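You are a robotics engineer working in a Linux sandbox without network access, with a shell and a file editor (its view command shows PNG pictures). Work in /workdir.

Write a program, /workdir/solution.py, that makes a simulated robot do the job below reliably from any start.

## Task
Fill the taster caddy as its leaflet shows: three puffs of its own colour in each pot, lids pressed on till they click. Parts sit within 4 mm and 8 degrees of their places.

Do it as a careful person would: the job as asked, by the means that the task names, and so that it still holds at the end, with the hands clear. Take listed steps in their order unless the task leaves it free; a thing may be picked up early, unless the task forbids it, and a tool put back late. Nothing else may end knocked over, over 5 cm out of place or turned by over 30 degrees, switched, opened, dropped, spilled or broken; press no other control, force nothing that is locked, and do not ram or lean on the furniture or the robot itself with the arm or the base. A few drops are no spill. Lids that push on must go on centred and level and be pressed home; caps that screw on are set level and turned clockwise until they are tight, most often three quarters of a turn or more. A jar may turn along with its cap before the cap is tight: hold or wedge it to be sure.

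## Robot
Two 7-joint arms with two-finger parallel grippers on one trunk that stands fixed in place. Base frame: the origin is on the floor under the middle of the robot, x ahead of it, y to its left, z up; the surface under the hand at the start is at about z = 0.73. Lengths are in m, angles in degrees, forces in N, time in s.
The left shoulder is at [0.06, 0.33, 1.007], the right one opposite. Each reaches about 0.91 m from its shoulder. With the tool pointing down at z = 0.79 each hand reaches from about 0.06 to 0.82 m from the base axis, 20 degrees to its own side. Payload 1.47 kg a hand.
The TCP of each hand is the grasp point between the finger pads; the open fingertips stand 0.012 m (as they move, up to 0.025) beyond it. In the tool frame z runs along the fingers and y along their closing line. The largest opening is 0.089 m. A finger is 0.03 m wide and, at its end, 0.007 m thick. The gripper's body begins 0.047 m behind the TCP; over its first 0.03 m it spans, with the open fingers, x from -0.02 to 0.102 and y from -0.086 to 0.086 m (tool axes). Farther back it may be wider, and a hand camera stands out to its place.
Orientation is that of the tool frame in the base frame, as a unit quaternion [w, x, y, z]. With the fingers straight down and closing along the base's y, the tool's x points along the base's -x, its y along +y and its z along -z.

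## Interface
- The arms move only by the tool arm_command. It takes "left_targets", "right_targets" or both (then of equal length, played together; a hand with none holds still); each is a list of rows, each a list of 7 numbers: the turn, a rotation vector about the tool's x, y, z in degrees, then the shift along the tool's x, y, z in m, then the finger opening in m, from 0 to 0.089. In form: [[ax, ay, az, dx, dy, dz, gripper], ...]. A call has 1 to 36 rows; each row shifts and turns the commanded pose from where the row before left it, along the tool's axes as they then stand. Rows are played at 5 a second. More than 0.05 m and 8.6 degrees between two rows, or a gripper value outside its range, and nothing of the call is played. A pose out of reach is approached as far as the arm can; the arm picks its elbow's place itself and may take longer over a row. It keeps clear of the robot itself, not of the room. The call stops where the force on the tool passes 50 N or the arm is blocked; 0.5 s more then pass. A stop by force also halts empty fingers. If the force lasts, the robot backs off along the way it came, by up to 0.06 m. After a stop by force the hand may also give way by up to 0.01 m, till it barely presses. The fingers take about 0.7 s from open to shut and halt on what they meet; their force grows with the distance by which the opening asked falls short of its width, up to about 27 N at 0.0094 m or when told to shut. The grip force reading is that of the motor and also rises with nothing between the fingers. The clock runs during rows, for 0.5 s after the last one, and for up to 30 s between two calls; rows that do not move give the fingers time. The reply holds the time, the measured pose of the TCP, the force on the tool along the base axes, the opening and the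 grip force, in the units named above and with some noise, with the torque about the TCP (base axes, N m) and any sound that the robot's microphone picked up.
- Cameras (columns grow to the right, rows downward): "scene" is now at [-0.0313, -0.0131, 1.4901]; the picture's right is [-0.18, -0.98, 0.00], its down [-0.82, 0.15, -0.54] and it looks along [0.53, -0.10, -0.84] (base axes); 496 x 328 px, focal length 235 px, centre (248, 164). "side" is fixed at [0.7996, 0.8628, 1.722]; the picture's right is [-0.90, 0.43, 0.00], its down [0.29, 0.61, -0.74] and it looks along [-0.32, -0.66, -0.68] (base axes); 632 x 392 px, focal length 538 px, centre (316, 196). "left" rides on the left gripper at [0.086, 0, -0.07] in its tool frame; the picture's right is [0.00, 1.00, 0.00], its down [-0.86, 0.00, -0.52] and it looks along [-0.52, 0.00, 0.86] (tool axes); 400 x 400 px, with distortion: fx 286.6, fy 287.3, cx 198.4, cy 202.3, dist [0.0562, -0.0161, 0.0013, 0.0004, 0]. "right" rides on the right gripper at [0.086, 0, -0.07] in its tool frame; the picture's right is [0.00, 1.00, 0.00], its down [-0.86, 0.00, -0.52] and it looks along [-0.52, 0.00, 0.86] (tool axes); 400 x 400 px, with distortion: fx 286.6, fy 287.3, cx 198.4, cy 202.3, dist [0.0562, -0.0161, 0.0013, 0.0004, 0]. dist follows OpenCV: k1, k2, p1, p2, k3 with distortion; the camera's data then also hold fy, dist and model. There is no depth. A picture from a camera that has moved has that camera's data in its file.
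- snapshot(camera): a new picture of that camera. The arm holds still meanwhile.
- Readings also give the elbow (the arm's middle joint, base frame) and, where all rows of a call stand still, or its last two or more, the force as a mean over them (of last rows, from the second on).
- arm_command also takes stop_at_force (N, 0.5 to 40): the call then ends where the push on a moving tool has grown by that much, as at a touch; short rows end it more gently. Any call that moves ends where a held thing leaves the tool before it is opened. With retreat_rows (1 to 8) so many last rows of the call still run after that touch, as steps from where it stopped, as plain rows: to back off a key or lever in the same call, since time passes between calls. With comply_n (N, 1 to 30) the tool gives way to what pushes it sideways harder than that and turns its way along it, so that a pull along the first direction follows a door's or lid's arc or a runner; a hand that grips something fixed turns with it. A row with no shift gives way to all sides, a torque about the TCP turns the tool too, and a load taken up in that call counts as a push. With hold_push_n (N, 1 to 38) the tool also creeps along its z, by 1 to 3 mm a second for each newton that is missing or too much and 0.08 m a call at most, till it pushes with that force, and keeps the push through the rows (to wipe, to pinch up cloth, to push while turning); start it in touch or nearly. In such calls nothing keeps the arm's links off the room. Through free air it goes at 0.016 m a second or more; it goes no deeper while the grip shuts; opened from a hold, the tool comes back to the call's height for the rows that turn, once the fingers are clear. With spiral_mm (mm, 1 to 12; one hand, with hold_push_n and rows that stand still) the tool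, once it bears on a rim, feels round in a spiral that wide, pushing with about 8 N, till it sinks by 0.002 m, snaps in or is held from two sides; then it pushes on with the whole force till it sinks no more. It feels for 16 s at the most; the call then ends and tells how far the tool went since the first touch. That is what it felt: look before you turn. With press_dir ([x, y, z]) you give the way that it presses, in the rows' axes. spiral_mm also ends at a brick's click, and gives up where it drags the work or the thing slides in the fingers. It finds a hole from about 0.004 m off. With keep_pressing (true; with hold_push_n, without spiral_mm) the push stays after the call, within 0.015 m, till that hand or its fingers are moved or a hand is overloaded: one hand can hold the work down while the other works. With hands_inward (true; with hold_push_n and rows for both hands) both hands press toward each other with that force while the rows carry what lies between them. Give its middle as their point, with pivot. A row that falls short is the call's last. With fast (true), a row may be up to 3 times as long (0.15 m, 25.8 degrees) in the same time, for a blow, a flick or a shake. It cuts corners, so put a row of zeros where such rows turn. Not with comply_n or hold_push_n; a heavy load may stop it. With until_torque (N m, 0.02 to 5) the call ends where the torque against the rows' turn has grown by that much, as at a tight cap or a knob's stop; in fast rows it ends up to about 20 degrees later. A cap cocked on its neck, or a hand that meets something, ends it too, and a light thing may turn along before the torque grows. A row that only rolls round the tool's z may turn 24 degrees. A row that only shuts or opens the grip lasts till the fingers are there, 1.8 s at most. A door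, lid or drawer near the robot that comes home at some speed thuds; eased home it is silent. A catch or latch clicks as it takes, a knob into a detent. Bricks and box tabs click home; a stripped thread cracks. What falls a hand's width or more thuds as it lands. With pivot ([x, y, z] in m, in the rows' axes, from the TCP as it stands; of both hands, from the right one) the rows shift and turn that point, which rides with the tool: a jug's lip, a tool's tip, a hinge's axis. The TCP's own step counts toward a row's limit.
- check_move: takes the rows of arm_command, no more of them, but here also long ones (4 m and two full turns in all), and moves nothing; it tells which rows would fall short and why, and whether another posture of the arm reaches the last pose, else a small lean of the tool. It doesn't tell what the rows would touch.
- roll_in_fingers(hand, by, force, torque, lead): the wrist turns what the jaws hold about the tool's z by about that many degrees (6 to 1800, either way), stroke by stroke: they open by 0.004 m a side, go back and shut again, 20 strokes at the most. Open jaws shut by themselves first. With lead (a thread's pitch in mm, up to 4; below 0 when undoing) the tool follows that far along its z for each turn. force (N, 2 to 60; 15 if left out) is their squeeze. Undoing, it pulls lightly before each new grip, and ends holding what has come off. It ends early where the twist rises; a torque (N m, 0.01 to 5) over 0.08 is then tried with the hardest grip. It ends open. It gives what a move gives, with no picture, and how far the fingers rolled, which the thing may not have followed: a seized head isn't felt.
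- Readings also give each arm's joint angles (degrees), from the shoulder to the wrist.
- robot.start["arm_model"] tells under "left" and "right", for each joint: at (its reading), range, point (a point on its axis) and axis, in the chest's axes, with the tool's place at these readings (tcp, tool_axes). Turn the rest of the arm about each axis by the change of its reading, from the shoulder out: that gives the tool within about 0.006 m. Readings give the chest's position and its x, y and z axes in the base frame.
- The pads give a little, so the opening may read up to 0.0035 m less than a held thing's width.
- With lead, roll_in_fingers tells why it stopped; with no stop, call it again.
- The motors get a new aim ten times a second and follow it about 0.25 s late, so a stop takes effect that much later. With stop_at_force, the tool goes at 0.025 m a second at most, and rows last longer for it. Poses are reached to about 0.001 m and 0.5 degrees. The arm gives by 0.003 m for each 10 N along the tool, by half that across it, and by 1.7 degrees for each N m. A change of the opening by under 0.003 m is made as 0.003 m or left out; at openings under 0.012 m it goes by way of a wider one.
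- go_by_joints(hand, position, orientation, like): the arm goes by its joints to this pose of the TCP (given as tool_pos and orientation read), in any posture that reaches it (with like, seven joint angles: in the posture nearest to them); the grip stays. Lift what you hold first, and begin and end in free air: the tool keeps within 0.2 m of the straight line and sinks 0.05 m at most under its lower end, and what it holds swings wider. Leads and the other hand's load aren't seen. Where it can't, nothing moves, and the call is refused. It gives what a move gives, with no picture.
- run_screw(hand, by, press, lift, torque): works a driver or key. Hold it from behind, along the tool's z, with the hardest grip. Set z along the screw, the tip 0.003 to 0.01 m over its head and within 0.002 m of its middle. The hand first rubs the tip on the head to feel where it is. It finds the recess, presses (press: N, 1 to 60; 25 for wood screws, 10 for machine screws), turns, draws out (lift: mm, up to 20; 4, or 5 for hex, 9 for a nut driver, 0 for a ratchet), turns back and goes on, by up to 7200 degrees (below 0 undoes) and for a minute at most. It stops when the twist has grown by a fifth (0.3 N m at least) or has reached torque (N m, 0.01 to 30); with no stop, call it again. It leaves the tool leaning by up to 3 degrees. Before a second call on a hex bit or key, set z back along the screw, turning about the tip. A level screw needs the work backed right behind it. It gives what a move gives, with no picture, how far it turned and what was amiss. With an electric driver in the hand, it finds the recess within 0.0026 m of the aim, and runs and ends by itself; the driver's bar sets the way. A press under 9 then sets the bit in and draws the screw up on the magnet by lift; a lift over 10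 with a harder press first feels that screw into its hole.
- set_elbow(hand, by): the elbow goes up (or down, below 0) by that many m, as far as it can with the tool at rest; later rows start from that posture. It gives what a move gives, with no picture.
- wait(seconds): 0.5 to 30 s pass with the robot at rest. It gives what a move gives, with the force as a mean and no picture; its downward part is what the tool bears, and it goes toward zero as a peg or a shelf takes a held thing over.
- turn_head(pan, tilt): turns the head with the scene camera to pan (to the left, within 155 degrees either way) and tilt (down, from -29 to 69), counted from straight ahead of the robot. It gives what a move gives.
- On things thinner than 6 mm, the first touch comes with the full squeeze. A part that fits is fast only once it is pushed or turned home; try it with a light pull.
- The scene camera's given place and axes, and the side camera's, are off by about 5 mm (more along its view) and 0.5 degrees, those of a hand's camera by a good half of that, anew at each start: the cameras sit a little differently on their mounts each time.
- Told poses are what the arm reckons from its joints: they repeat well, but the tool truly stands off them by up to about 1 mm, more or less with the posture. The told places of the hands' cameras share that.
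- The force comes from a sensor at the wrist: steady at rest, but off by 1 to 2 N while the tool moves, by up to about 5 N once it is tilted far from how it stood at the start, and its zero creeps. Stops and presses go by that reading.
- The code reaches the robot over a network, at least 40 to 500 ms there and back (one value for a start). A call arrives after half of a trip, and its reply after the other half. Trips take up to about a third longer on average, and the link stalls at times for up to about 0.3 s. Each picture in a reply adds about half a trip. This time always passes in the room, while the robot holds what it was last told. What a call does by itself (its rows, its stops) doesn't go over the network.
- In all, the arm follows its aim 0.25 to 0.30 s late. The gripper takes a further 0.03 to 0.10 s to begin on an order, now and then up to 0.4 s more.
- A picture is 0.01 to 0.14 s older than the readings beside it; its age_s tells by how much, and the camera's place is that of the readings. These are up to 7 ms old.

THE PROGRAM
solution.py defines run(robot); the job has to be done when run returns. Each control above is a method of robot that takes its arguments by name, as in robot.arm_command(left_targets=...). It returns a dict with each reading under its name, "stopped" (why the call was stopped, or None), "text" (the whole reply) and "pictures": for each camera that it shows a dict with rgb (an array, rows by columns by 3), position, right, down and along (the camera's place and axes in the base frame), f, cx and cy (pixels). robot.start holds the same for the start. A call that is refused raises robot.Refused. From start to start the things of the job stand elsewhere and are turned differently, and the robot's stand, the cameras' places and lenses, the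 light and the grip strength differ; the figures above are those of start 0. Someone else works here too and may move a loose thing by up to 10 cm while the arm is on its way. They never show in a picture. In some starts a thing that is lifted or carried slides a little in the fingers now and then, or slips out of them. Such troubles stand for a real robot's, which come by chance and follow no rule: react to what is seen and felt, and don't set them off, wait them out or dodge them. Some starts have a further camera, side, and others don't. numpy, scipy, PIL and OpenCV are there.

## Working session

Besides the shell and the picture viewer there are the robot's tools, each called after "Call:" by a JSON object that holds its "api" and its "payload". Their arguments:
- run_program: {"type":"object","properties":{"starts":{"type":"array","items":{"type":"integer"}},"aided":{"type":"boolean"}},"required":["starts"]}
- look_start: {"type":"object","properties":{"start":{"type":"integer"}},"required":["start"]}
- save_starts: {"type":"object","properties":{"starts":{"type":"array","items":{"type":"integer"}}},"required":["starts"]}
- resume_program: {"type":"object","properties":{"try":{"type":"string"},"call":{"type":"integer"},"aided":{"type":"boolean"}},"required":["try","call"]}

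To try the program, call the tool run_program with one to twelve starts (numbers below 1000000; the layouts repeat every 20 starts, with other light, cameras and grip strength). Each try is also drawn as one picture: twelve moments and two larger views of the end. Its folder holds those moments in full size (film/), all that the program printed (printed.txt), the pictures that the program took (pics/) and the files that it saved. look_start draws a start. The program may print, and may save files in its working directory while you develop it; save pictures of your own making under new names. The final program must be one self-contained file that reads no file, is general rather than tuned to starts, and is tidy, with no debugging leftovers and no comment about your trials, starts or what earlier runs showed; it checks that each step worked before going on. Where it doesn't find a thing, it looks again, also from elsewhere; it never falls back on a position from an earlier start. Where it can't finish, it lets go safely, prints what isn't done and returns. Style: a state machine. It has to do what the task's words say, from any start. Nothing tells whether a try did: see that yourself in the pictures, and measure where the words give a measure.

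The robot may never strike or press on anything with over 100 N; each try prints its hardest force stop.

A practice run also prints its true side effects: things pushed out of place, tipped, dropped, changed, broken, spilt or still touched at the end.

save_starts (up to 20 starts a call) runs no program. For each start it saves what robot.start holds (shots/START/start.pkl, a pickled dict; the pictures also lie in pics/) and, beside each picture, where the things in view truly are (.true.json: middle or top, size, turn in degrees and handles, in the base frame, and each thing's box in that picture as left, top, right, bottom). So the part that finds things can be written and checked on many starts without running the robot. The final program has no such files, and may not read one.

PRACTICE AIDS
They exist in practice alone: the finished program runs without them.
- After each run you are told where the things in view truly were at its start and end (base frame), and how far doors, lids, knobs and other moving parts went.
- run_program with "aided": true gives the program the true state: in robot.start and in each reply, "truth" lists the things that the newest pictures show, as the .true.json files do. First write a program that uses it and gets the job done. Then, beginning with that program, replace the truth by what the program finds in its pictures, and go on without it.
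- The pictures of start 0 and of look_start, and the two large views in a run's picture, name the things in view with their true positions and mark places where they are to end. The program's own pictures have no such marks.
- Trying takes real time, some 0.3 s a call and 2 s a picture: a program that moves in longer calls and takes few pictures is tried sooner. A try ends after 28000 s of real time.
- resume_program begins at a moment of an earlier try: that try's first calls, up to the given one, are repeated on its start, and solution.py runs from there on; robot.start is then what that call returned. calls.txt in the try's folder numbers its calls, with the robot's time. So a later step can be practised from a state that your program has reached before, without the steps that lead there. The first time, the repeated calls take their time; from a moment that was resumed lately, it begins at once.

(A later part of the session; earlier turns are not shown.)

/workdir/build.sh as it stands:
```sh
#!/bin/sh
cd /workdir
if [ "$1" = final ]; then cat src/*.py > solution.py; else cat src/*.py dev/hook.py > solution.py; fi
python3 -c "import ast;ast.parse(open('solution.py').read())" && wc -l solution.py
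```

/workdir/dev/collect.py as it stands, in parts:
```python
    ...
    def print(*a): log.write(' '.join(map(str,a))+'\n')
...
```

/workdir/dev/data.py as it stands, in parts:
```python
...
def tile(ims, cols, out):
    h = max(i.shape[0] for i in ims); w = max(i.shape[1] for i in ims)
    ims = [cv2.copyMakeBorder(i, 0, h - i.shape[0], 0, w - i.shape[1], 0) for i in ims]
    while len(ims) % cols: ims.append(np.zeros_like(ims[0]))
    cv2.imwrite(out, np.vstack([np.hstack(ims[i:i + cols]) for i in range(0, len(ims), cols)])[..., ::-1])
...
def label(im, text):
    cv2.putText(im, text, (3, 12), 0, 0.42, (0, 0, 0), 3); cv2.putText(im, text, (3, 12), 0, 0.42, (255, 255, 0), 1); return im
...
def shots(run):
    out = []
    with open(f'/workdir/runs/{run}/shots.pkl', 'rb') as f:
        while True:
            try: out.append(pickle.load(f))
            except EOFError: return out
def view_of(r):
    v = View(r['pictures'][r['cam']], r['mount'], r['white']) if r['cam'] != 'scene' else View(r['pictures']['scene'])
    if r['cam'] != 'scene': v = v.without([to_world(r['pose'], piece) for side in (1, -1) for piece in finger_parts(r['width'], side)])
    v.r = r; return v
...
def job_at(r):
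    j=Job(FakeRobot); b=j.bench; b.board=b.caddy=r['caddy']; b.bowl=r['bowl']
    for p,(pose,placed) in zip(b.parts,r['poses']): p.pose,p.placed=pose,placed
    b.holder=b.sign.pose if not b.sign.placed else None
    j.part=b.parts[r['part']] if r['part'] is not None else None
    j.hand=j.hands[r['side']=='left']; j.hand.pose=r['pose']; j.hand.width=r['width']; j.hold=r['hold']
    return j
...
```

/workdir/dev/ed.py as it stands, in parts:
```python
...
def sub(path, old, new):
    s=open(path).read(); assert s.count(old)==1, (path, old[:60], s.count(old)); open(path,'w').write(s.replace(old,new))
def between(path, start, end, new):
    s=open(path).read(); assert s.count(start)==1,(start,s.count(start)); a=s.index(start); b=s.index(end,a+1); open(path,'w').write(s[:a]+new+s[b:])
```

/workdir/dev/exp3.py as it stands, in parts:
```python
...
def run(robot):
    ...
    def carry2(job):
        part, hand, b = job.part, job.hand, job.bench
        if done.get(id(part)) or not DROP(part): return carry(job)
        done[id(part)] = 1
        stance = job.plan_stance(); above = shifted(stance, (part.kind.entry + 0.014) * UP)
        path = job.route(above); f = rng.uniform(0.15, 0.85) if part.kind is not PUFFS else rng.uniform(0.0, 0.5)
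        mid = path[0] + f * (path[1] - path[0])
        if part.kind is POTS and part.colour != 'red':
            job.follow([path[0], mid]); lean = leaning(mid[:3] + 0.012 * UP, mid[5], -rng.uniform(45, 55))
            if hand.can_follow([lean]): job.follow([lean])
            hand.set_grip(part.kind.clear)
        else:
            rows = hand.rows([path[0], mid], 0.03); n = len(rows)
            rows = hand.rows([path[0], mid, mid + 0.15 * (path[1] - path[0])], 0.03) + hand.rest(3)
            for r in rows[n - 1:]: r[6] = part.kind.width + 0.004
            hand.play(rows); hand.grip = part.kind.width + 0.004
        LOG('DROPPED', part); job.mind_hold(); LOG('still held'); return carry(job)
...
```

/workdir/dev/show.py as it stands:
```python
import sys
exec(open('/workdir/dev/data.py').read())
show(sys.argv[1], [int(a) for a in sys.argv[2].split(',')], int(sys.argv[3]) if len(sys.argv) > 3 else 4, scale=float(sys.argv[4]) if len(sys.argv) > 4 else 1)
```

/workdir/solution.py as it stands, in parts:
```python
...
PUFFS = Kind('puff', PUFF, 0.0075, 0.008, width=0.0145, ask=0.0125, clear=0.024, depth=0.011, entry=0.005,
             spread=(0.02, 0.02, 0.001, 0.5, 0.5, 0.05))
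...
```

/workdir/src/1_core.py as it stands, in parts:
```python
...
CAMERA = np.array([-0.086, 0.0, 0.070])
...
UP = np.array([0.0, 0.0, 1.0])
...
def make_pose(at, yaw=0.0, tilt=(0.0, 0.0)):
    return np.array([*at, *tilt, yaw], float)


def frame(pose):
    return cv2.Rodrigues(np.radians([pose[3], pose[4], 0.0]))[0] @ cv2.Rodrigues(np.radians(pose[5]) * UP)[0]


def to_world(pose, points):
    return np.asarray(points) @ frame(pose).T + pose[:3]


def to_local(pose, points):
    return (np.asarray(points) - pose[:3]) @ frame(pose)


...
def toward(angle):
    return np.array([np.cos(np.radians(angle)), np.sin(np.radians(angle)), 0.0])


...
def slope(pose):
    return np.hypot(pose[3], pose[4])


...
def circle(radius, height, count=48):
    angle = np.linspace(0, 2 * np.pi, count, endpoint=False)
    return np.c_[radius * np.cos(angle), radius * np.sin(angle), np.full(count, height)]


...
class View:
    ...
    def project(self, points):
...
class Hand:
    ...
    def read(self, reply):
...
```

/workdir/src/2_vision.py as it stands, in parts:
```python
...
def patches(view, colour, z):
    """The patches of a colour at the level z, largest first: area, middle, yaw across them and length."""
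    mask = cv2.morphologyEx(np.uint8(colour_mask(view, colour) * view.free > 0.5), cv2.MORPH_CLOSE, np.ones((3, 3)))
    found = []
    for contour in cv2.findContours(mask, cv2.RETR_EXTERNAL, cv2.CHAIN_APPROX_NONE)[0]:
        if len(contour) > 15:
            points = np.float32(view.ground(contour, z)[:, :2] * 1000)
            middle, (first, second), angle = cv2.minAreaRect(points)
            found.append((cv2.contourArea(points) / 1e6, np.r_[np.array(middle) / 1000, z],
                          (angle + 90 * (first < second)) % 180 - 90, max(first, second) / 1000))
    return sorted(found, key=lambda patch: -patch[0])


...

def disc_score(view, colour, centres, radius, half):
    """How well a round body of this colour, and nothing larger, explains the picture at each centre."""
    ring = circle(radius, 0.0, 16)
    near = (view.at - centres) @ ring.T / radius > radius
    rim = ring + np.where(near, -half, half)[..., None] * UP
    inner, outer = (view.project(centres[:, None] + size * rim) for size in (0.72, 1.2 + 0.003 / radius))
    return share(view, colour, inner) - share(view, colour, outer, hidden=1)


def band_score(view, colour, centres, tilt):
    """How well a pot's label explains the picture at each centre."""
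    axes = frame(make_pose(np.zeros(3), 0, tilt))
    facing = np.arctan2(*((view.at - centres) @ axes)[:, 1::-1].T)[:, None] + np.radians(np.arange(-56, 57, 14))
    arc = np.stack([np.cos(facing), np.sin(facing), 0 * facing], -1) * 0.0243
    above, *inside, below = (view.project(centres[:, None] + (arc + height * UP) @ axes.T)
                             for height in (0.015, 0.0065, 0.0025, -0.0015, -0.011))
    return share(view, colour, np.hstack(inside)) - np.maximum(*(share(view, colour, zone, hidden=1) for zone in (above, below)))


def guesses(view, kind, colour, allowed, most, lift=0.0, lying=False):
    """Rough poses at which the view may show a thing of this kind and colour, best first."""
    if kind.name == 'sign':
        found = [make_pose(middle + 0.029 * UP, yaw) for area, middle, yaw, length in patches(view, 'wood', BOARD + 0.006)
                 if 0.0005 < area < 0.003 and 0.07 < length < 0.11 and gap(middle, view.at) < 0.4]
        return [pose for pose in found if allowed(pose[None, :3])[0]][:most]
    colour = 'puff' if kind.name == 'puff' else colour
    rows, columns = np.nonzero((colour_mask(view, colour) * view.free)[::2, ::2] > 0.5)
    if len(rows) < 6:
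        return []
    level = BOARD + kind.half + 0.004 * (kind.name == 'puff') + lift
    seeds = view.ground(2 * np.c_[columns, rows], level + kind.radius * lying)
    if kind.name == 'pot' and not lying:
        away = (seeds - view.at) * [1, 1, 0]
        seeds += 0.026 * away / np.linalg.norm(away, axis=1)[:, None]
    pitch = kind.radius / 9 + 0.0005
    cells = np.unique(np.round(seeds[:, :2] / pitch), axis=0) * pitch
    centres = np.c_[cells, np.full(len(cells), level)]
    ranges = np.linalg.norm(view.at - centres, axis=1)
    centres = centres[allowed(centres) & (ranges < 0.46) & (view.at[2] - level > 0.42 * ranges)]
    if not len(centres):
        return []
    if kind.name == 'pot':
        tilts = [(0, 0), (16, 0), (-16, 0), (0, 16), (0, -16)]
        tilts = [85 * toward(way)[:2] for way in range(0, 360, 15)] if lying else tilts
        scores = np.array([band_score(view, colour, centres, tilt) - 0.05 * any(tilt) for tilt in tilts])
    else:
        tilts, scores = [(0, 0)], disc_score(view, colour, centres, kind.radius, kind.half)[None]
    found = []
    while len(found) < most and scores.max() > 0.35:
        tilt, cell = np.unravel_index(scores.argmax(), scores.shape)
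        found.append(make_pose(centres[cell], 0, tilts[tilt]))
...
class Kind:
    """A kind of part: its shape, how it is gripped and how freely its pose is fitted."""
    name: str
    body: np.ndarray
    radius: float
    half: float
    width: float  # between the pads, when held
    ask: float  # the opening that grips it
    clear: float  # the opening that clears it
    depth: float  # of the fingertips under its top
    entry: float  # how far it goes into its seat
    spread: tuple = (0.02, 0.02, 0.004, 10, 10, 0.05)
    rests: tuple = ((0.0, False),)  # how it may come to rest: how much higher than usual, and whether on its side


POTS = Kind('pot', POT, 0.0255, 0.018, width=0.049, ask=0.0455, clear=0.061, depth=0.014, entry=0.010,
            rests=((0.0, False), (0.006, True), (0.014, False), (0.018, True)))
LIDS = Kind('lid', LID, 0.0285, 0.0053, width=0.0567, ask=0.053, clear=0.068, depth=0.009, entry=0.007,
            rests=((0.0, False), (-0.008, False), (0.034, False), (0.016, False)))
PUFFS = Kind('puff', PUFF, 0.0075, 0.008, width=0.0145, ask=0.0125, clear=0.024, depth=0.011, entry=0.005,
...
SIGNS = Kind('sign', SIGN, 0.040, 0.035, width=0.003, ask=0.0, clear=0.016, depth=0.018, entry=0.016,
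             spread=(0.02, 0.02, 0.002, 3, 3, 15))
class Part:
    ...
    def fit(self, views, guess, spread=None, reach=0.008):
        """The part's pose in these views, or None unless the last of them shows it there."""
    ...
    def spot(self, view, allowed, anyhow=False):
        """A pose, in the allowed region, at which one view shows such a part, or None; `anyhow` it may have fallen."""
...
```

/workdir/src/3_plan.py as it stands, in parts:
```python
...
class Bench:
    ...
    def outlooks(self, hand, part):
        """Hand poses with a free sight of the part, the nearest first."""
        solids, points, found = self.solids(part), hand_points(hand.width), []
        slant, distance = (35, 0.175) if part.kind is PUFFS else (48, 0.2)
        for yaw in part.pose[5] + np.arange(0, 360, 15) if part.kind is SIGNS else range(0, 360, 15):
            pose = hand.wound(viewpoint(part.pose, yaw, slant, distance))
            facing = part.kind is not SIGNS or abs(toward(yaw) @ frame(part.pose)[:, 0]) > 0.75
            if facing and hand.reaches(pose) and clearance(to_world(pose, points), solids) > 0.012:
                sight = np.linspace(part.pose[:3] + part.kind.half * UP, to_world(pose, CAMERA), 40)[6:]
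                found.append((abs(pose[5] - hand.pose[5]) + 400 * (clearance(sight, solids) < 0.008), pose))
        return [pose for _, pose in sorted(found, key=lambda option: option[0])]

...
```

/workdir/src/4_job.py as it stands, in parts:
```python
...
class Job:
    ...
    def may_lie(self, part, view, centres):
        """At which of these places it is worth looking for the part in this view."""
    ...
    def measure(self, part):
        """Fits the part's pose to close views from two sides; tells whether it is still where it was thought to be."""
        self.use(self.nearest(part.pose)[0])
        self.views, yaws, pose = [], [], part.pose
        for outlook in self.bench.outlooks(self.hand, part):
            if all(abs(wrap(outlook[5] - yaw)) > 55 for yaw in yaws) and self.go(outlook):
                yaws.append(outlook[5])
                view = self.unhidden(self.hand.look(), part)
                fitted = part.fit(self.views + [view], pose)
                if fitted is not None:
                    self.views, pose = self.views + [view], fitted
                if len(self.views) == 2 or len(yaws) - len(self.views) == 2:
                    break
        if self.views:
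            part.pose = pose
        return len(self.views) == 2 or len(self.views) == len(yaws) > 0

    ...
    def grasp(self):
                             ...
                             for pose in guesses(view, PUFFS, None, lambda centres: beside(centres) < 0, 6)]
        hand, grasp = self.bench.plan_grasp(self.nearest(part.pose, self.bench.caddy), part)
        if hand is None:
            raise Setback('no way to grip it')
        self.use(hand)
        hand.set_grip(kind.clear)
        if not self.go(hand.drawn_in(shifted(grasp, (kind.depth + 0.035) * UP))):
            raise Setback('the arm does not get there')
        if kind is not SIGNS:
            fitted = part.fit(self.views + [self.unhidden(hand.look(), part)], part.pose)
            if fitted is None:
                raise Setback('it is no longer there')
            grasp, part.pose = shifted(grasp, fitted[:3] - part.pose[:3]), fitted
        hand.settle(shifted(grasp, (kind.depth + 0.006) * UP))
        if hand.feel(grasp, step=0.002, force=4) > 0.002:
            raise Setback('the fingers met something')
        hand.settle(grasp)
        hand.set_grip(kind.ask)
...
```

```bash
cd /workdir; sed -n '/DROPPED the yellow lid/,$p' runs/024_start31/log.txt | cut -c1-190 | head -70; echo; sed -n '/DROPPED the red lid/,$p' runs/024_start36/log.txt | cut -c1-190 | head -40
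```

```text
[359 475s] DROPPED the yellow lid
[359 475s] !! CARRY, the yellow lid: it slipped out of the fingers
[361 478s] recover the yellow lid -> LOCATE #64 
[364 484s]    MOVED yellow pot lid [0.663, -0.324, 0.743] -> [0.608, -0.067, 0.767] tilt 48
[367 488s] locate the yellow lid -> SEARCH #66 at [0.5945 0.0125 0.7476] err [-13.5  79.5 -19.4] tilt 0/48
[370 491s] search the yellow lid -> LOCATE #67 at [ 0.6047 -0.0652  0.7627] err [-3.3  1.8 -4.3] tilt 20/48
[376 498s] locate the yellow lid -> GRASP #69 at [ 0.6086 -0.0683  0.7674] err [ 0.6 -1.3  0.4] tilt 48/48
[386 515s]    feel [-0.1  0.1 -1.3] f [-1.1 -0.5  0.5]
[393 523s] grasp the yellow lid -> CARRY #70  right hand [  6.  24. -28.] w 0.0564 hold [ -1.6   0.  -17.2] [-0.4 23.5  0. ]
[396 526s]    inhand [ 0.8  0.2 -1. ] [0.3 0.1]
[398 528s] carry the yellow lid -> INSERT #71 at [0.5765 0.0963 0.7981] err [-42.5  23.3 -32.9] tilt 0/22 | pot at [0.5765 0.0964 0.7602] err [0.5 0.4 0.2] tilt 2/0 right hand [-11. -21. -30
[401 534s]    feel [ 0.1 -0.1  1.8] f [-1.  -0.3  2. ]
[403 537s] insert the yellow lid -> CHECK #71 
[403 537s] check the yellow lid -> LOCATE #71 at [0.5765 0.0964 0.7772] err [-42.5  23.4 -53.8] tilt 0/22
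[409 543s] locate the yellow lid -> PRESS #73 at [0.5764 0.0968 0.7768] err [ 0.4 -0.2 -0.2] tilt 2/0
[417 554s]    feel [0.3 0.3 3.3] f [-1.  -0.5  1.7]
[422 558s]    heard snap
[423 560s] press the yellow lid -> CHOOSE #73 
[429 567s] locate the red lid -> GRASP #75 at [ 0.6156 -0.1612  0.7433] err [ 0.6 -1.2  0.3] tilt 0/0
[436 576s]    feel [ 0.  -0.1 -0. ] f [-1.  -0.5  0.5]
[441 582s] grasp the red lid -> CARRY #76  right hand [  0.  -0. -50.] w 0.0568 hold [  0.3   0.  -18.3] [ 0.3 -0.2  0. ]
[442 585s] DROPPED the red lid
[442 585s] !! CARRY, the red lid: it slipped out of the fingers
[444 588s] recover the red lid -> LOCATE #76 
[447 592s]    MOVED red pot lid [0.615, -0.16, 0.743] -> [0.614, -0.048, 0.766] tilt 46
[450 600s] locate the red lid -> SEARCH #78 at [ 0.5815 -0.0072  0.7476] err [-32.5  40.8 -18.4] tilt 0/46
[453 603s] search the red lid -> LOCATE #79 at [ 0.5982 -0.0366  0.7454] err [-15.8  11.4 -20.6] tilt 21/46
[459 611s] locate the red lid -> SEARCH #81 at [ 0.5982 -0.0366  0.7454] err [-15.8  11.4 -20.6] tilt 21/46
[554 728s] search the red lid -> GIVEN_UP #111 
[555 732s] !! Not in place: the red lid, the green lid, the sign
[555 732s] end 111 pictures

[428 592s] DROPPED the red lid
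[428 592s] !! CARRY, the red lid: it slipped out of the fingers
[430 594s] recover the red lid -> LOCATE #77 
[433 597s]    MOVED red pot lid [0.635, -0.251, 0.743] -> [0.556, -0.102, 0.743] tilt 180
[436 601s] locate the red lid -> SEARCH #79 at [ 0.569  -0.0259  0.7433] err [13.  76.1  0.3] tilt 0/180
[439 604s] search the red lid -> LOCATE #80 at [ 0.5561 -0.1035  0.7441] err [ 0.1 -1.5  1.1] tilt 2/180
[445 611s] locate the red lid -> GRASP #82 at [ 0.5556 -0.1025  0.7442] err [-0.4 -0.5  1.2] tilt 1/180
[454 622s]    feel [-0.9  0.   0.1] f [-0.3  0.4  0. ]
[461 630s] grasp the red lid -> CARRY #83  right hand [  1.   0. -30.] w 0.0568 hold [  0.7   0.  -18.3] [ 0.  -0.1  0. ]
[464 633s]    inhand [-0.1 -0.  -0.4] [-0.1 -1.1]
[466 635s] carry the red lid -> INSERT #84 at [0.5261 0.1201 0.7979] err [-32.9  37.1 -31.1] tilt 0/177 | pot at [0.526  0.1198 0.7603] err [ 0.  -0.2  0.3] tilt 2/0 right hand [  0.  -0. -4
[470 642s]    feel [0.7 1.1 8.9] f [-0.2  0.4  0.5]
[476 649s]    feel [-0.3  0.8  9.1] f [-0.2  0.2  0.7]
[479 653s]    feel [0.9 0.5 9.2] f [-0.6  0.5  0.4]
[485 660s]    feel [ 0.3 -0.2  9.2] f [0.  0.4 0.7]
[488 665s]    feel [0.5 0.6 9.2] f [0.  0.1 0.8]
[494 672s]    feel [0.3 0.1 9.2] f [0.  0.4 0.9]
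[500 679s]    feel [ 0.6 -0.2  9.1] f [-0.3  0.4  0.7]
[506 686s]    feel [ 1.3 -0.   9.1] f [-0.3  0.3  0.6]
[509 690s]    feel [0.6 0.7 9. ] f [-0.5  0.3  0.6]
[510 692s] !! INSERT, the red lid: it does not go in
[513 695s] track_caddy the red lid -> RECOVER #85 
[513 695s] recover the red lid -> CARRY #85 
[516 698s]    inhand [-0.1  0.  -0.4] [-0.4 -0.7]
[518 701s] carry the red lid -> INSERT #86 at [0.5267 0.1198 0.7992] err [-38.3  32.8 -29.8] tilt 0/178 | pot at [0.5266 0.1198 0.7609] err [-0.4  0.8  0.9] tilt 2/0 right hand [  0.  -0. -5
[520 705s]    feel [0.9 0.8 8.5] f [-0.2  0.   0.7]
[526 712s]    feel [0.  1.3 8.4] f [-0.1  0.4  0.5]
[532 719s]    feel [0.2 0.3 8.5] f [0.3 0.4 0.7]
[538 726s]    feel [0.  0.3 8.6] f [-0.1  0.5  0.7]
[541 731s]    feel [0.1 0.9 8.2] f [-0.2  0.6  0.6]
[544 735s]    feel [0.3 0.5 8.6] f [0.2 0.5 0.6]
[550 742s]    feel [0.2 0.2 8.2] f [0.  0.6 0.7]
[553 746s]    feel [0.4 0.  8.5] f [-0.2  0.3  0.8]
[559 754s]    feel [0.7 0.7 8.7] f [-0.2  0.6  0.7]
[560 755s] !! INSERT, the red lid: it does not go in
[563 758s] track_caddy the red lid -> RECOVER #87 
[563 758s] recover the red lid -> PUT_BACK #87 
[569 769s]    feel [-0.   0.1  2. ] f [-0.2  0.6  0.3]
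[571 772s] put_back the red lid -> LOCATE #87 
[574 775s]    MOVED red pot lid [0.528, 0.119, 0.981] -> [0.556, -0.102, 0.743] tilt 180
```

```bash
cd /workdir; mkdir -p /tmp/v; python3 - <<'E'
exec(open('dev/data.py').read())
ims=[]
for run,ns in (('024_start37',(20,21,22)),('024_start26',(44,45,46)),('024_start31',(77,79,80)),('024_start36',(81,82,83))):
    S={r['n']:r for r in shots(run)}
    for n in ns:
        ims.append(label(S[n]['pictures'][S[n]['cam']]['rgb'][::-1,::-1].copy(),f"{run[-2:]} {n} {S[n]['state']}"))
tile(ims,3,'/tmp/v/m.png')
E
```

```text
(no output)
```

View /tmp/v/m.png

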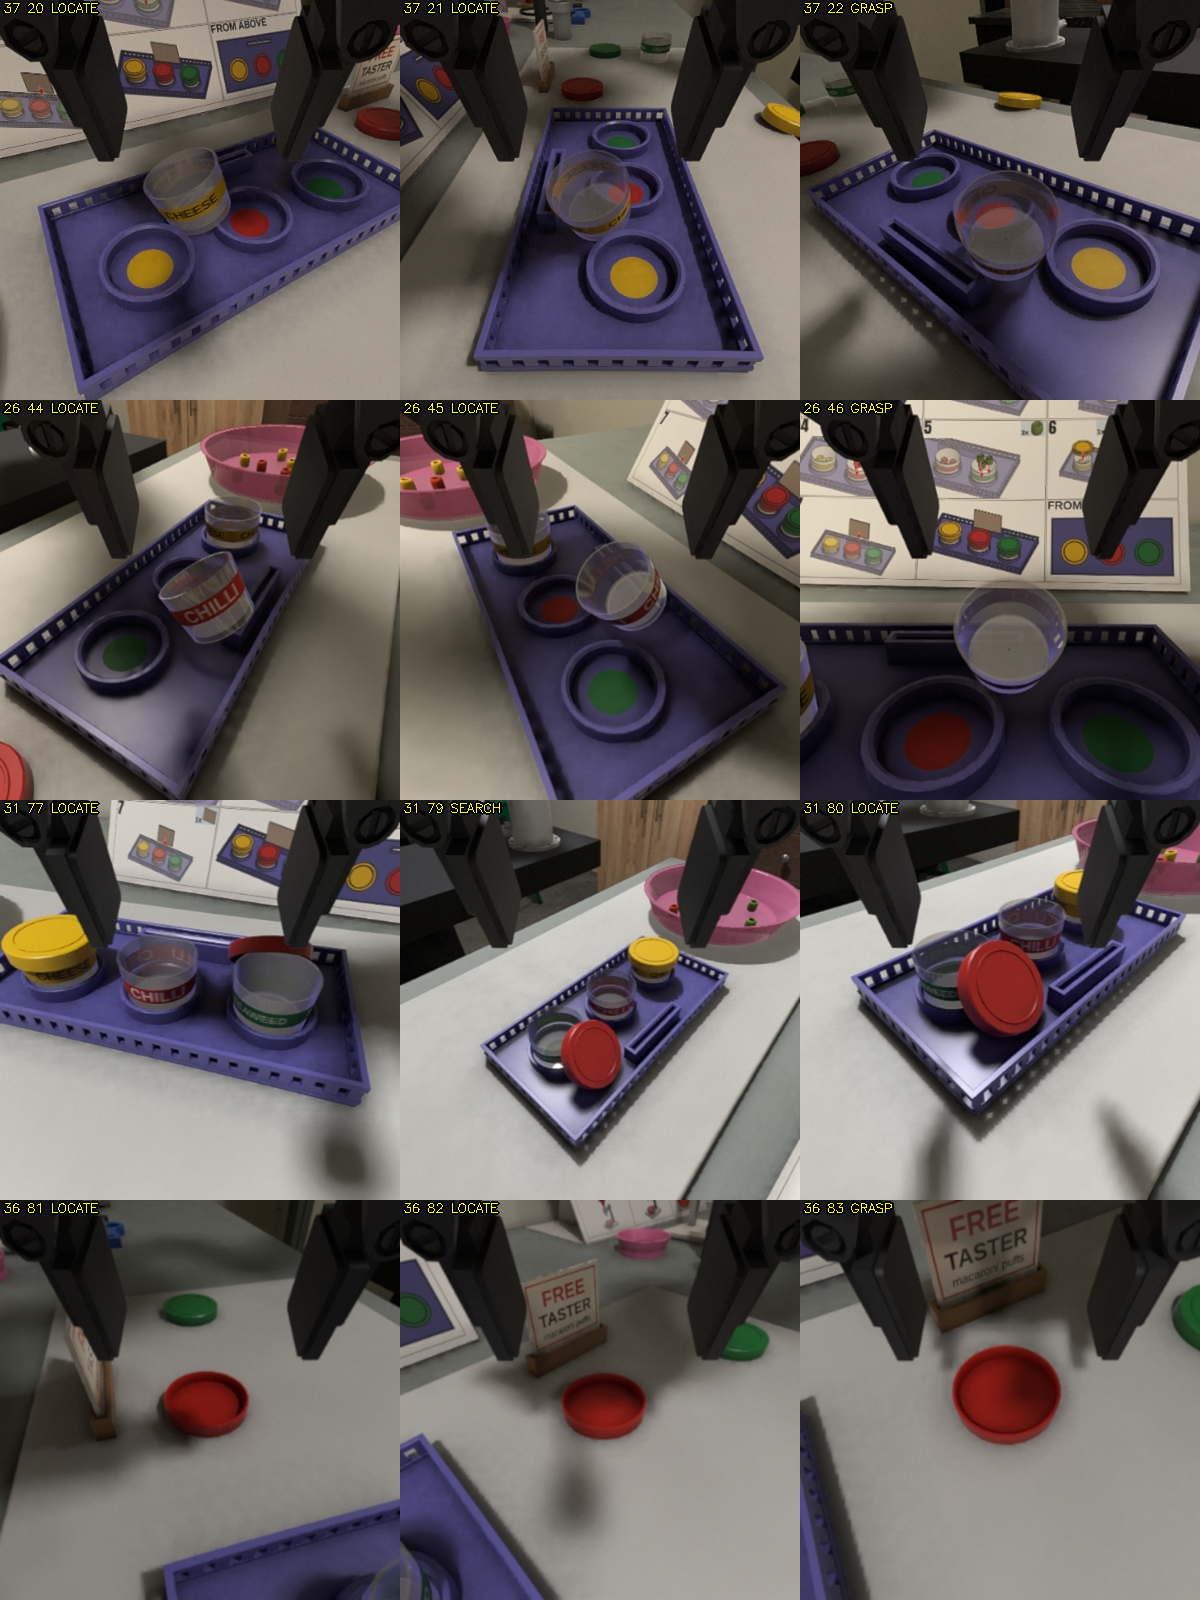

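```bash
cd /workdir; cat dev/ed.py; python3 - <<'E'
exec(open('dev/ed.py').read())
sub(V,'''def disc_score(view, colour, centres, radius, half):
    """How well a round body of this colour, and nothing larger, explains the picture at each centre."""
    ring = circle(radius, 0.0, 16)
    near = (view.at - centres) @ ring.T / radius > radius
    rim = ring + np.where(near, -half, half)[..., None] * UP
    inner, outer = (view.project(centres[:, None] + size * rim) for size in (0.72, 1.2 + 0.003 / radius))
''','''def disc_score(view, colour, centres, axes, radius, half):
    """How well a round body of this colour, and nothing larger, explains the picture at each centre."""
    ring = circle(radius, 0.0, 16)
    near = (view.at - centres) @ axes @ ring.T / radius > radius
    rim = (ring + np.where(near, -half, half)[..., None] * UP) @ axes.T
    inner, outer = (view.project(centres[:, None] + size * rim) for size in (0.72, 1.2 + 0.003 / radius))
''')
sub(V,'''def band_score(view, colour, centres, tilt):
    """How well a pot's label explains the picture at each centre."""
    axes = frame(make_pose(np.zeros(3), 0, tilt))
''','''def band_score(view, colour, centres, axes):
    """How well a pot's label explains the picture at each centre."""
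''')
sub(V,"def guesses(view, kind, colour, allowed, most, lift=0.0, lying=False):","def guesses(view, kind, colour, allowed, most, lift=0.0, lean=0):")
sub(V,'''level + kind.radius * lying)
    if kind.name == 'pot' and not lying:''','''level + kind.radius * (lean > 50))
    if kind.name == 'pot' and lean < 50:''')
between(V,"    if kind.name == 'pot':\n        tilts = [(0, 0), (16","    found = []\n    while len(found)",'''    tilts = [lean * toward(way)[:2] for way in range(0, 360, 15)] if lean else [(0, 0)]
    if kind.name == 'pot' and not lean:
        tilts += [(16, 0), (-16, 0), (0, 16), (0, -16)]
    frames = [frame(make_pose(np.zeros(3), 0, tilt)) for tilt in tilts]
    if kind.name == 'pot':
        scores = np.array([band_score(view, colour, centres, axes) - 0.05 * any(tilt) for tilt, axes in zip(tilts, frames)])
    else:
        scores = np.array([disc_score(view, colour, centres, axes, kind.radius, kind.half) for axes in frames])
''')
sub(V,"rests: tuple = ((0.0, False),)  # how it may come to rest: how much higher than usual, and whether on its side","rests: tuple = ((0.0, 0),)  # how it may come to rest: how much higher than usual, and at what tilt")
sub(V,"rests=((0.0, False), (0.006, True), (0.014, False), (0.018, True))","rests=((0.0, 0), (0.006, 85), (0.014, 0), (0.013, 32), (0.018, 85))")
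sub(V,"rests=((0.0, False), (-0.008, False), (0.034, False), (0.016, False))","rests=((0.0, 0), (-0.008, 0), (0.034, 0), (0.012, 22), (0.023, 45))")
sub(J,'''        if kind is not SIGNS:
            fitted = part.fit(self.views''','''        if kind is not SIGNS and slope(part.pose) < 15:
            fitted = part.fit(self.views''')
E
sed -n '/^def guesses/,/^def right_way/p' src/2_vision.py
cat > /tmp/t1.py <<'E'
exec(open('/workdir/dev/data.py').read())
import time
N={'lid':lambda c:f'{c} pot lid','pot':lambda c:{'yellow':'cheese','red':'chilli','green':'seaweed'}[c]+' pot'}
for run,rng in (('024_start31',range(77,92)),('024_start31',range(65,70)),('024_start26',range(29,44))):
    for r in shots(run):
        if r['n'] in rng and r['cam']!='scene':
            j=job_at(r); p=j.part; v=view_of(r); p.pose=None
            t=[a for a in r['truth'] if a['name']==N[p.kind.name](p.colour)]
            t0=time.time(); pose=p.spot(v,lambda c:j.may_lie(p,v,c),True)
            print(run[-2:],r['n'],p, t and (t[0]['tilt']), None if pose is None else (((pose[:3]-t[0]['centre'])*1e3).round() if t else pose.round(3), pose[3:5].round()), f'{time.time()-t0:.1f}s')
E
python3 /tmp/t1.py
```

```text
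C,V,P,J=('/workdir/src/'+n for n in ('1_core.py','2_vision.py','3_plan.py','4_job.py'))
def sub(path, old, new):
    s=open(path).read(); assert s.count(old)==1, (path, old[:60], s.count(old)); open(path,'w').write(s.replace(old,new))
def between(path, start, end, new):
    s=open(path).read(); assert s.count(start)==1,(start,s.count(start)); a=s.index(start); b=s.index(end,a+1); open(path,'w').write(s[:a]+new+s[b:])
def guesses(view, kind, colour, allowed, most, lift=0.0, lean=0):
    """Rough poses at which the view may show a thing of this kind and colour, best first."""
    if kind.name == 'sign':
        found = [make_pose(middle + 0.029 * UP, yaw) for area, middle, yaw, length in patches(view, 'wood', BOARD + 0.006)
                 if 0.0005 < area < 0.003 and 0.07 < length < 0.11 and gap(middle, view.at) < 0.4]
        return [pose for pose in found if allowed(pose[None, :3])[0]][:most]
    colour = 'puff' if kind.name == 'puff' else colour
    rows, columns = np.nonzero((colour_mask(view, colour) * view.free)[::2, ::2] > 0.5)
    if len(rows) < 6:
        return []
    level = BOARD + kind.half + 0.004 * (kind.name == 'puff') + lift
    seeds = view.ground(2 * np.c_[columns, rows], level + kind.radius * (lean > 50))
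    if kind.name == 'pot' and lean < 50:
        away = (seeds - view.at) * [1, 1, 0]
        seeds += 0.026 * away / np.linalg.norm(away, axis=1)[:, None]
    pitch = kind.radius / 9 + 0.0005
    cells = np.unique(np.round(seeds[:, :2] / pitch), axis=0) * pitch
    centres = np.c_[cells, np.full(len(cells), level)]
    ranges = np.linalg.norm(view.at - centres, axis=1)
    centres = centres[allowed(centres) & (ranges < 0.46) & (view.at[2] - level > 0.42 * ranges)]
    if not len(centres):
        return []
    tilts = [lean * toward(way)[:2] for way in range(0, 360, 15)] if lean else [(0, 0)]
    if kind.name == 'pot' and not lean:
        tilts += [(16, 0), (-16, 0), (0, 16), (0, -16)]
    frames = [frame(make_pose(np.zeros(3), 0, tilt)) for tilt in tilts]
    if kind.name == 'pot':
        scores = np.array([band_score(view, colour, centres, axes) - 0.05 * any(tilt) for tilt, axes in zip(tilts, frames)])
    else:
        scores = np.array([disc_score(view, colour, centres, axes, kind.radius, kind.half) for axes in frames])
    found = []
    while len(found) < most and scores.max() > 0.35:
        tilt, cell = np.unravel_index(scores.argmax(), scores.shape)
        found.append(make_pose(centres[cell], 0, tilts[tilt]))
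        scores[:, np.linalg.norm(centres - centres[cell], axis=1) < 1.8 * kind.radius] = 0
    return found


def right_way_round(views, pot):
31 77 the red lid 46 None 0.0s
31 78 the red lid 46 (array([ 1., -2.,  1.]), array([ 8., 44.])) 0.1s
31 79 the red lid 46 (array([-16.,  11., -21.]), array([21.,  3.])) 0.0s
31 80 the red lid 46 (array([-1., -6., -1.]), array([68.,  6.])) 0.1s
31 81 the red lid 46 (array([ 1., -2., -0.]), array([-8., 44.])) 0.1s
31 82 the red lid 46 (array([  8., -10.,  -9.]), array([-9., 44.])) 0.1s
31 83 the red lid 46 (array([ 4., -5., -5.]), array([-9., 44.])) 0.1s
31 84 the red lid 46 None 0.0s
31 85 the red lid 46 (array([ 1., -1., -1.]), array([-8., 45.])) 0.0s
31 86 the red lid 46 (array([ 2., -1., -2.]), array([-8., 45.])) 0.1s
31 87 the red lid 46 (array([ 31.,   2., -10.]), array([-8., 31.])) 0.0s
31 88 the red lid 46 None 0.0s
31 89 the red lid 46 None 0.0s
31 90 the red lid 46 None 0.0s
31 91 the red lid 46 None 0.0s
31 65 the yellow lid 48 (array([ 1., -2., -0.]), array([19., 44.])) 0.1s
31 66 the yellow lid 48 None 0.1s
31 67 the yellow lid 48 (array([-3.,  2., -4.]), array([11., 17.])) 0.0s
31 68 the yellow lid 48 (array([-3.,  1., -2.]), array([29., 27.])) 0.1s
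31 69 the yellow lid 48 (array([ 2.,  5., -4.]), array([19., 43.])) 0.1s
26 29 the red pot 35 None 0.1s
26 30 the red pot 35 None 0.1s
26 31 the red pot 35 None 0.1s
26 32 the red pot 35 None 0.2s
26 33 the red pot 35 None 0.1s
26 34 the red pot 35 None 0.1s
26 35 the red pot 35 None 0.1s
26 36 the red pot 35 None 0.1s
26 37 the red pot 35 None 0.1s
26 38 the red pot 35 None 0.0s
26 39 the red pot 35 None 0.0s
26 40 the red pot 35 None 0.2s
26 41 the red pot 35 None 0.1s
26 42 the red pot 35 None 0.1s
26 43 the red pot 35 (array([ -6.,   9., -11.]), array([ -2., -37.])) 0.0s
```

```bash
cd /workdir; python3 dev/show.py 024_start26 29,30,31,32,33,34,35,36,37,38,39,43 4 0.8
```

```text
(no output)
```

View /tmp/v/m.png

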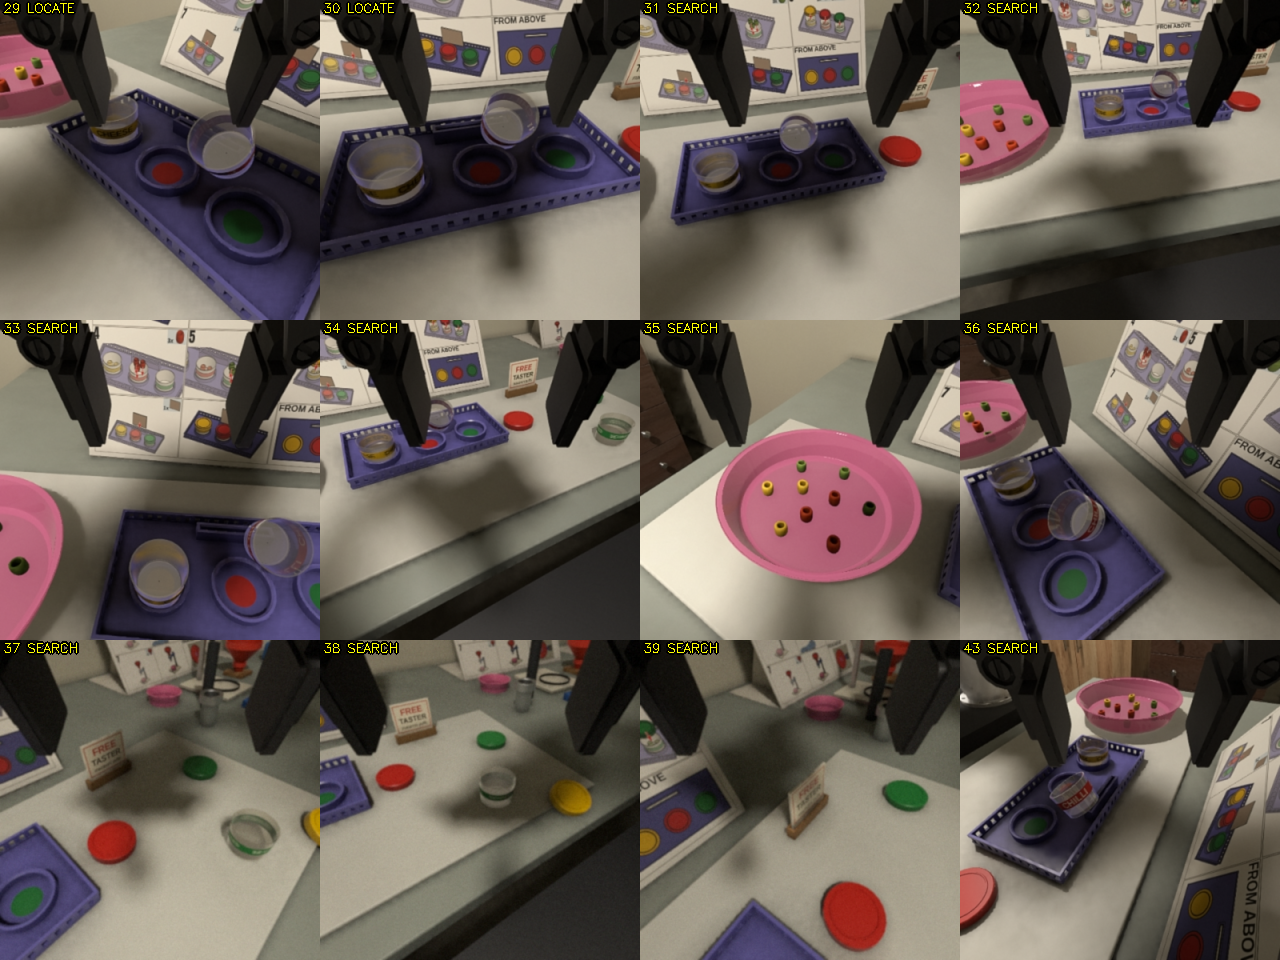

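```bash
cd /workdir; python3 - <<'E'
exec(open('dev/ed.py').read())
sub(P,'''            facing = part.kind is not SIGNS or abs(toward(yaw) @ frame(part.pose)[:, 0]) > 0.75
            if facing and''','''            eye = to_local(part.pose, to_world(pose, CAMERA)) / distance
            facing = {SIGNS: abs(eye[0]) > 0.55, POTS: abs(eye[2]) < 0.86}.get(part.kind, True)
            if facing and''')
sub(J,'''                fitted = part.fit(self.views + [view], pose)
                if fitted is not None:''','''                fitted = part.fit(self.views + [view], pose)
                if fitted is None and part.fallen:
                    fitted = part.spot(view, lambda centres: self.may_lie(part, view, centres), True)
                    self.views = self.views if fitted is None else []
                if fitted is not None:''')
E
sed -n '/def measure/,/def look_in_bowl/p' src/4_job.py; python3 -c "
import numpy as np
print(np.sin(np.radians(48))*0.75)"
```

```text
    def measure(self, part):
        """Fits the part's pose to close views from two sides; tells whether it is still where it was thought to be."""
        self.use(self.nearest(part.pose)[0])
        self.views, yaws, pose = [], [], part.pose
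        for outlook in self.bench.outlooks(self.hand, part):
            if all(abs(wrap(outlook[5] - yaw)) > 55 for yaw in yaws) and self.go(outlook):
                yaws.append(outlook[5])
                view = self.unhidden(self.hand.look(), part)
                fitted = part.fit(self.views + [view], pose)
                if fitted is None and part.fallen:
                    fitted = part.spot(view, lambda centres: self.may_lie(part, view, centres), True)
                    self.views = self.views if fitted is None else []
                if fitted is not None:
                    self.views, pose = self.views + [view], fitted
                if len(self.views) == 2 or len(yaws) - len(self.views) == 2:
                    break
        if self.views:
            part.pose = pose
        return len(self.views) == 2 or len(self.views) == len(yaws) > 0

    def look_in_bowl(self):
0.5573586191080457
```

```bash
cd /workdir; ./build.sh; cat dev/exp3.py >> solution.py; cat >> solution.py <<'E'
SKIP = lambda job: []
DROP = lambda part: part.kind is PUFFS
E
sed -i 's/else rng.uniform(0.0, 0.5)/else rng.uniform(0.0, 0.6)/' solution.py; tail -4 solution.py
```

```text
1612 solution.py
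SKIP = lambda job: job.bench.puffs + [job.bench.sign] * 0
DROP = lambda part: part.kind in (POTS, LIDS)
SKIP = lambda job: []
DROP = lambda part: part.kind is PUFFS
```

Call:
{"api": "run_program", "payload": {"starts": [20,21,23,28], "aided": true}}

```text
start 20: the program ran to its end; ended at 587 s after 443 calls; force stops 0; side effects: none; picture: runs/025_start20/film.png
truly, at the start (base frame, m): cheese pot middle [0.376, -0.424, 0.753], turned 148.0 degrees; cheese puff middle [0.44, 0.357, 0.75], turned 48.0 degrees; cheese puff middle [0.399, 0.305, 0.75], turned -173.0 degrees; cheese puff middle [0.467, 0.319, 0.75], turned 59.0 degrees; chilli pot middle [0.591, -0.352, 0.756], turned 142.0 degrees; chilli puff middle [0.431, 0.292, 0.75], turned 155.0 degrees; chilli puff middle [0.414, 0.247, 0.75], turned 119.0 degrees; chilli puff middle [0.472, 0.275, 0.75], turned -62.0 degrees; seaweed pot middle [0.383, -0.345, 0.756], turned -90.0 degrees; seaweed puff middle [0.501, 0.344, 0.75], turned 173.0 degrees; seaweed puff middle [0.521, 0.285, 0.75], turned 153.0 degrees; seaweed puff middle [0.48, 0.233, 0.75], turned -161.0 degrees; taster sign middle [0.574, -0.23, 0.773], turned -90.0 degrees; yellow pot lid middle [0.31, -0.02, 0.743], turned -166.0 degrees; red pot lid middle [0.473, -0.192, 0.743], turned 165.0 degrees; green pot lid middle [0.466, -0.354, 0.743], turned -45.0 degrees
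truly, at the end (base frame, m): cheese pot middle [0.477, 0.096, 0.76], turned -143.0 degrees; cheese puff middle [0.425, 0.225, 0.749], turned 4.0 degrees; cheese puff middle [0.465, 0.093, 0.754], turned -169.0 degrees; cheese puff middle [0.481, 0.102, 0.753], turned 70.0 degrees; chilli pot middle [0.476, 0.019, 0.76], turned 173.0 degrees; chilli puff middle [0.431, 0.292, 0.75], turned 155.0 degrees; chilli puff middle [0.409, 0.245, 0.75], turned 116.0 degrees; chilli puff middle [0.472, 0.275, 0.75], turned -62.0 degrees; seaweed pot middle [0.476, -0.056, 0.76], turned -60.0 degrees; seaweed puff middle [0.501, 0.344, 0.75], turned 173.0 degrees; seaweed puff middle [0.521, 0.285, 0.75], turned 153.0 degrees; seaweed puff middle [0.478, 0.216, 0.75], turned 173.0 degrees; taster sign middle [0.574, -0.23, 0.773], turned -90.0 degrees; yellow pot lid middle [0.31, -0.02, 0.743], turned -166.0 degrees; red pot lid middle [0.473, -0.192, 0.743], turned 165.0 degrees; green pot lid middle [0.466, -0.354, 0.743], turned -45.0 degrees
5 of 16

start 21: the program ran to its end; ended at 913 s after 576 calls; force stops 0; side effects: none; picture: runs/025_start21/film.png
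truly, at the start (base frame, m): cheese pot middle [0.451, -0.245, 0.756], turned -147.0 degrees; cheese puff middle [0.59, 0.257, 0.75], turned 48.0 degrees; cheese puff middle [0.549, 0.205, 0.75], turned -173.0 degrees; cheese puff middle [0.617, 0.219, 0.75], turned 59.0 degrees; chilli pot middle [0.454, -0.445, 0.756], turned -28.0 degrees; chilli puff middle [0.581, 0.192, 0.75], turned 155.0 degrees; chilli puff middle [0.564, 0.147, 0.75], turned 119.0 degrees; chilli puff middle [0.622, 0.175, 0.75], turned -62.0 degrees; seaweed pot middle [0.553, -0.465, 0.756], turned 142.0 degrees; seaweed puff middle [0.651, 0.244, 0.75], turned 173.0 degrees; seaweed puff middle [0.671, 0.184, 0.75], turned 153.0 degrees; seaweed puff middle [0.63, 0.133, 0.75], turned -161.0 degrees; taster sign middle [0.724, -0.33, 0.773], turned -90.0 degrees; yellow pot lid middle [0.66, -0.291, 0.743], turned 50.0 degrees; red pot lid middle [0.781, -0.418, 0.742], turned -7.0 degrees; green pot lid middle [0.633, -0.445, 0.743], turned -90.0 degrees
truly, at the end (base frame, m): cheese pot middle [0.626, -0.005, 0.76], turned -127.0 degrees; cheese puff middle [0.631, 0.007, 0.754], turned 174.0 degrees; cheese puff middle [0.636, -0.007, 0.753], turned 115.0 degrees; cheese puff middle [0.616, -0.012, 0.754], turned -54.0 degrees; chilli pot middle [0.626, -0.081, 0.76], turned 12.0 degrees; chilli puff middle [0.629, 0.172, 0.749], turned 55.0 degrees; chilli puff middle [0.631, -0.081, 0.753], turned -76.0 degrees; chilli puff middle [0.59, 0.158, 0.749], turned -37.0 degrees; seaweed pot middle [0.625, -0.156, 0.76], turned -177.0 degrees; seaweed puff middle [0.651, 0.244, 0.75], turned 173.0 degrees; seaweed puff middle [0.671, 0.185, 0.75], turned 153.0 degrees; seaweed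 puff middle [0.63, 0.133, 0.75], turned -161.0 degrees; taster sign middle [0.724, -0.33, 0.773], turned -90.0 degrees; yellow pot lid middle [0.66, -0.291, 0.743], turned 50.0 degrees; red pot lid middle [0.781, -0.418, 0.742], turned -7.0 degrees; green pot lid middle [0.633, -0.445, 0.743], turned -90.0 degrees
7 of 16

start 23: the program ran to its end; ended at 529 s after 423 calls; force stops 0; side effects: none; picture: runs/025_start23/film.png
truly, at the start (base frame, m): cheese pot middle [0.303, -0.138, 0.756], turned 70.0 degrees; cheese puff middle [0.44, 0.457, 0.75], turned 48.0 degrees; cheese puff middle [0.399, 0.405, 0.75], turned -173.0 degrees; cheese puff middle [0.467, 0.419, 0.75], turned 59.0 degrees; chilli pot middle [0.596, -0.208, 0.756], turned 99.0 degrees; chilli puff middle [0.431, 0.392, 0.75], turned 155.0 degrees; chilli puff middle [0.414, 0.347, 0.75], turned 119.0 degrees; chilli puff middle [0.472, 0.375, 0.75], turned -62.0 degrees; seaweed pot middle [0.401, -0.195, 0.756], turned 93.0 degrees; seaweed puff middle [0.501, 0.444, 0.75], turned 173.0 degrees; seaweed puff middle [0.522, 0.385, 0.75], turned 153.0 degrees; seaweed puff middle [0.48, 0.333, 0.75], turned -161.0 degrees; taster sign middle [0.574, -0.13, 0.773], turned -90.0 degrees; yellow pot lid middle [0.424, -0.083, 0.743], turned -11.0 degrees; red pot lid middle [0.52, -0.145, 0.743], turned -174.0 degrees; green pot lid middle [0.483, -0.245, 0.743], turned -90.0 degrees
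truly, at the end (base frame, m): cheese pot middle [0.476, 0.197, 0.76], turned 80.0 degrees; cheese puff middle [0.483, 0.204, 0.754], turned -6.0 degrees; cheese puff middle [0.391, 0.348, 0.749], turned -118.0 degrees; cheese puff middle [0.464, 0.196, 0.754], turned 116.0 degrees; chilli pot middle [0.476, 0.119, 0.76], turned 129.0 degrees; chilli puff middle [0.435, 0.396, 0.75], turned 155.0 degrees; chilli puff middle [0.414, 0.347, 0.75], turned 119.0 degrees; chilli puff middle [0.472, 0.375, 0.75], turned -62.0 degrees; seaweed pot middle [0.475, 0.044, 0.76], turned 104.0 degrees; seaweed puff middle [0.501, 0.444, 0.75], turned 173.0 degrees; seaweed puff middle [0.522, 0.385, 0.75], turned 153.0 degrees; seaweed puff middle [0.48, 0.333, 0.75], turned -161.0 degrees; taster sign middle [0.574, -0.13, 0.773], turned -90.0 degrees; yellow pot lid middle [0.424, -0.083, 0.743], turned -11.0 degrees; red pot lid middle [0.52, -0.145, 0.743], turned -174.0 degrees; green pot lid middle [0.483, -0.245, 0.743], turned -90.0 degrees
5 of 16

start 28: the program ran to its end; ended at 827 s after 709 calls; force stops 0; side effects: none; picture: runs/025_start28/film.png
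truly, at the start (base frame, m): cheese pot middle [0.32, 0.093, 0.756], turned -2.0 degrees; cheese puff middle [0.44, 0.357, 0.75], turned 48.0 degrees; cheese puff middle [0.399, 0.305, 0.75], turned -173.0 degrees; cheese puff middle [0.467, 0.319, 0.75], turned 59.0 degrees; chilli pot middle [0.636, -0.292, 0.753], turned 165.0 degrees; chilli puff middle [0.431, 0.292, 0.75], turned 155.0 degrees; chilli puff middle [0.414, 0.247, 0.75], turned 119.0 degrees; chilli puff middle [0.472, 0.275, 0.75], turned -62.0 degrees; seaweed pot middle [0.349, -0.369, 0.756], turned -145.0 degrees; seaweed puff middle [0.501, 0.344, 0.75], turned 173.0 degrees; seaweed puff middle [0.521, 0.285, 0.75], turned 153.0 degrees; seaweed puff middle [0.48, 0.233, 0.75], turned -161.0 degrees; taster sign middle [0.574, -0.23, 0.773], turned -90.0 degrees; yellow pot lid middle [0.313, 0.002, 0.743], turned 59.0 degrees; red pot lid middle [0.47, -0.221, 0.743], turned 165.0 degrees; green pot lid middle [0.483, -0.345, 0.743], turned -90.0 degrees
truly, at the end (base frame, m): cheese pot middle [0.473, 0.096, 0.76], turned 7.0 degrees; cheese puff middle [0.451, 0.087, 0.785], turned 22.0 degrees; cheese puff middle [0.479, 0.086, 0.753], turned 30.0 degrees; cheese puff middle [0.473, 0.106, 0.753], turned -160.0 degrees; chilli pot middle [0.473, 0.021, 0.76], turned -155.0 degrees; chilli puff middle [0.43, 0.293, 0.75], turned 154.0 degrees; chilli puff middle [0.412, 0.248, 0.75], turned 119.0 degrees; chilli puff middle [0.47, 0.276, 0.75], turned -63.0 degrees; seaweed pot middle [0.472, -0.055, 0.76], turned -105.0 degrees; seaweed puff middle [0.5, 0.344, 0.75], turned 172.0 degrees; seaweed puff middle [0.52, 0.285, 0.75], turned 152.0 degrees; seaweed puff middle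 [0.488, 0.244, 0.75], turned -101.0 degrees; taster sign middle [0.608, -0.248, 0.739], turned -90.0 degrees; yellow pot lid middle [0.31, 0.004, 0.743], turned 59.0 degrees; red pot lid middle [0.465, -0.22, 0.743], turned 165.0 degrees; green pot lid middle [0.478, -0.344, 0.743], turned -90.0 degrees
5 of 16
```

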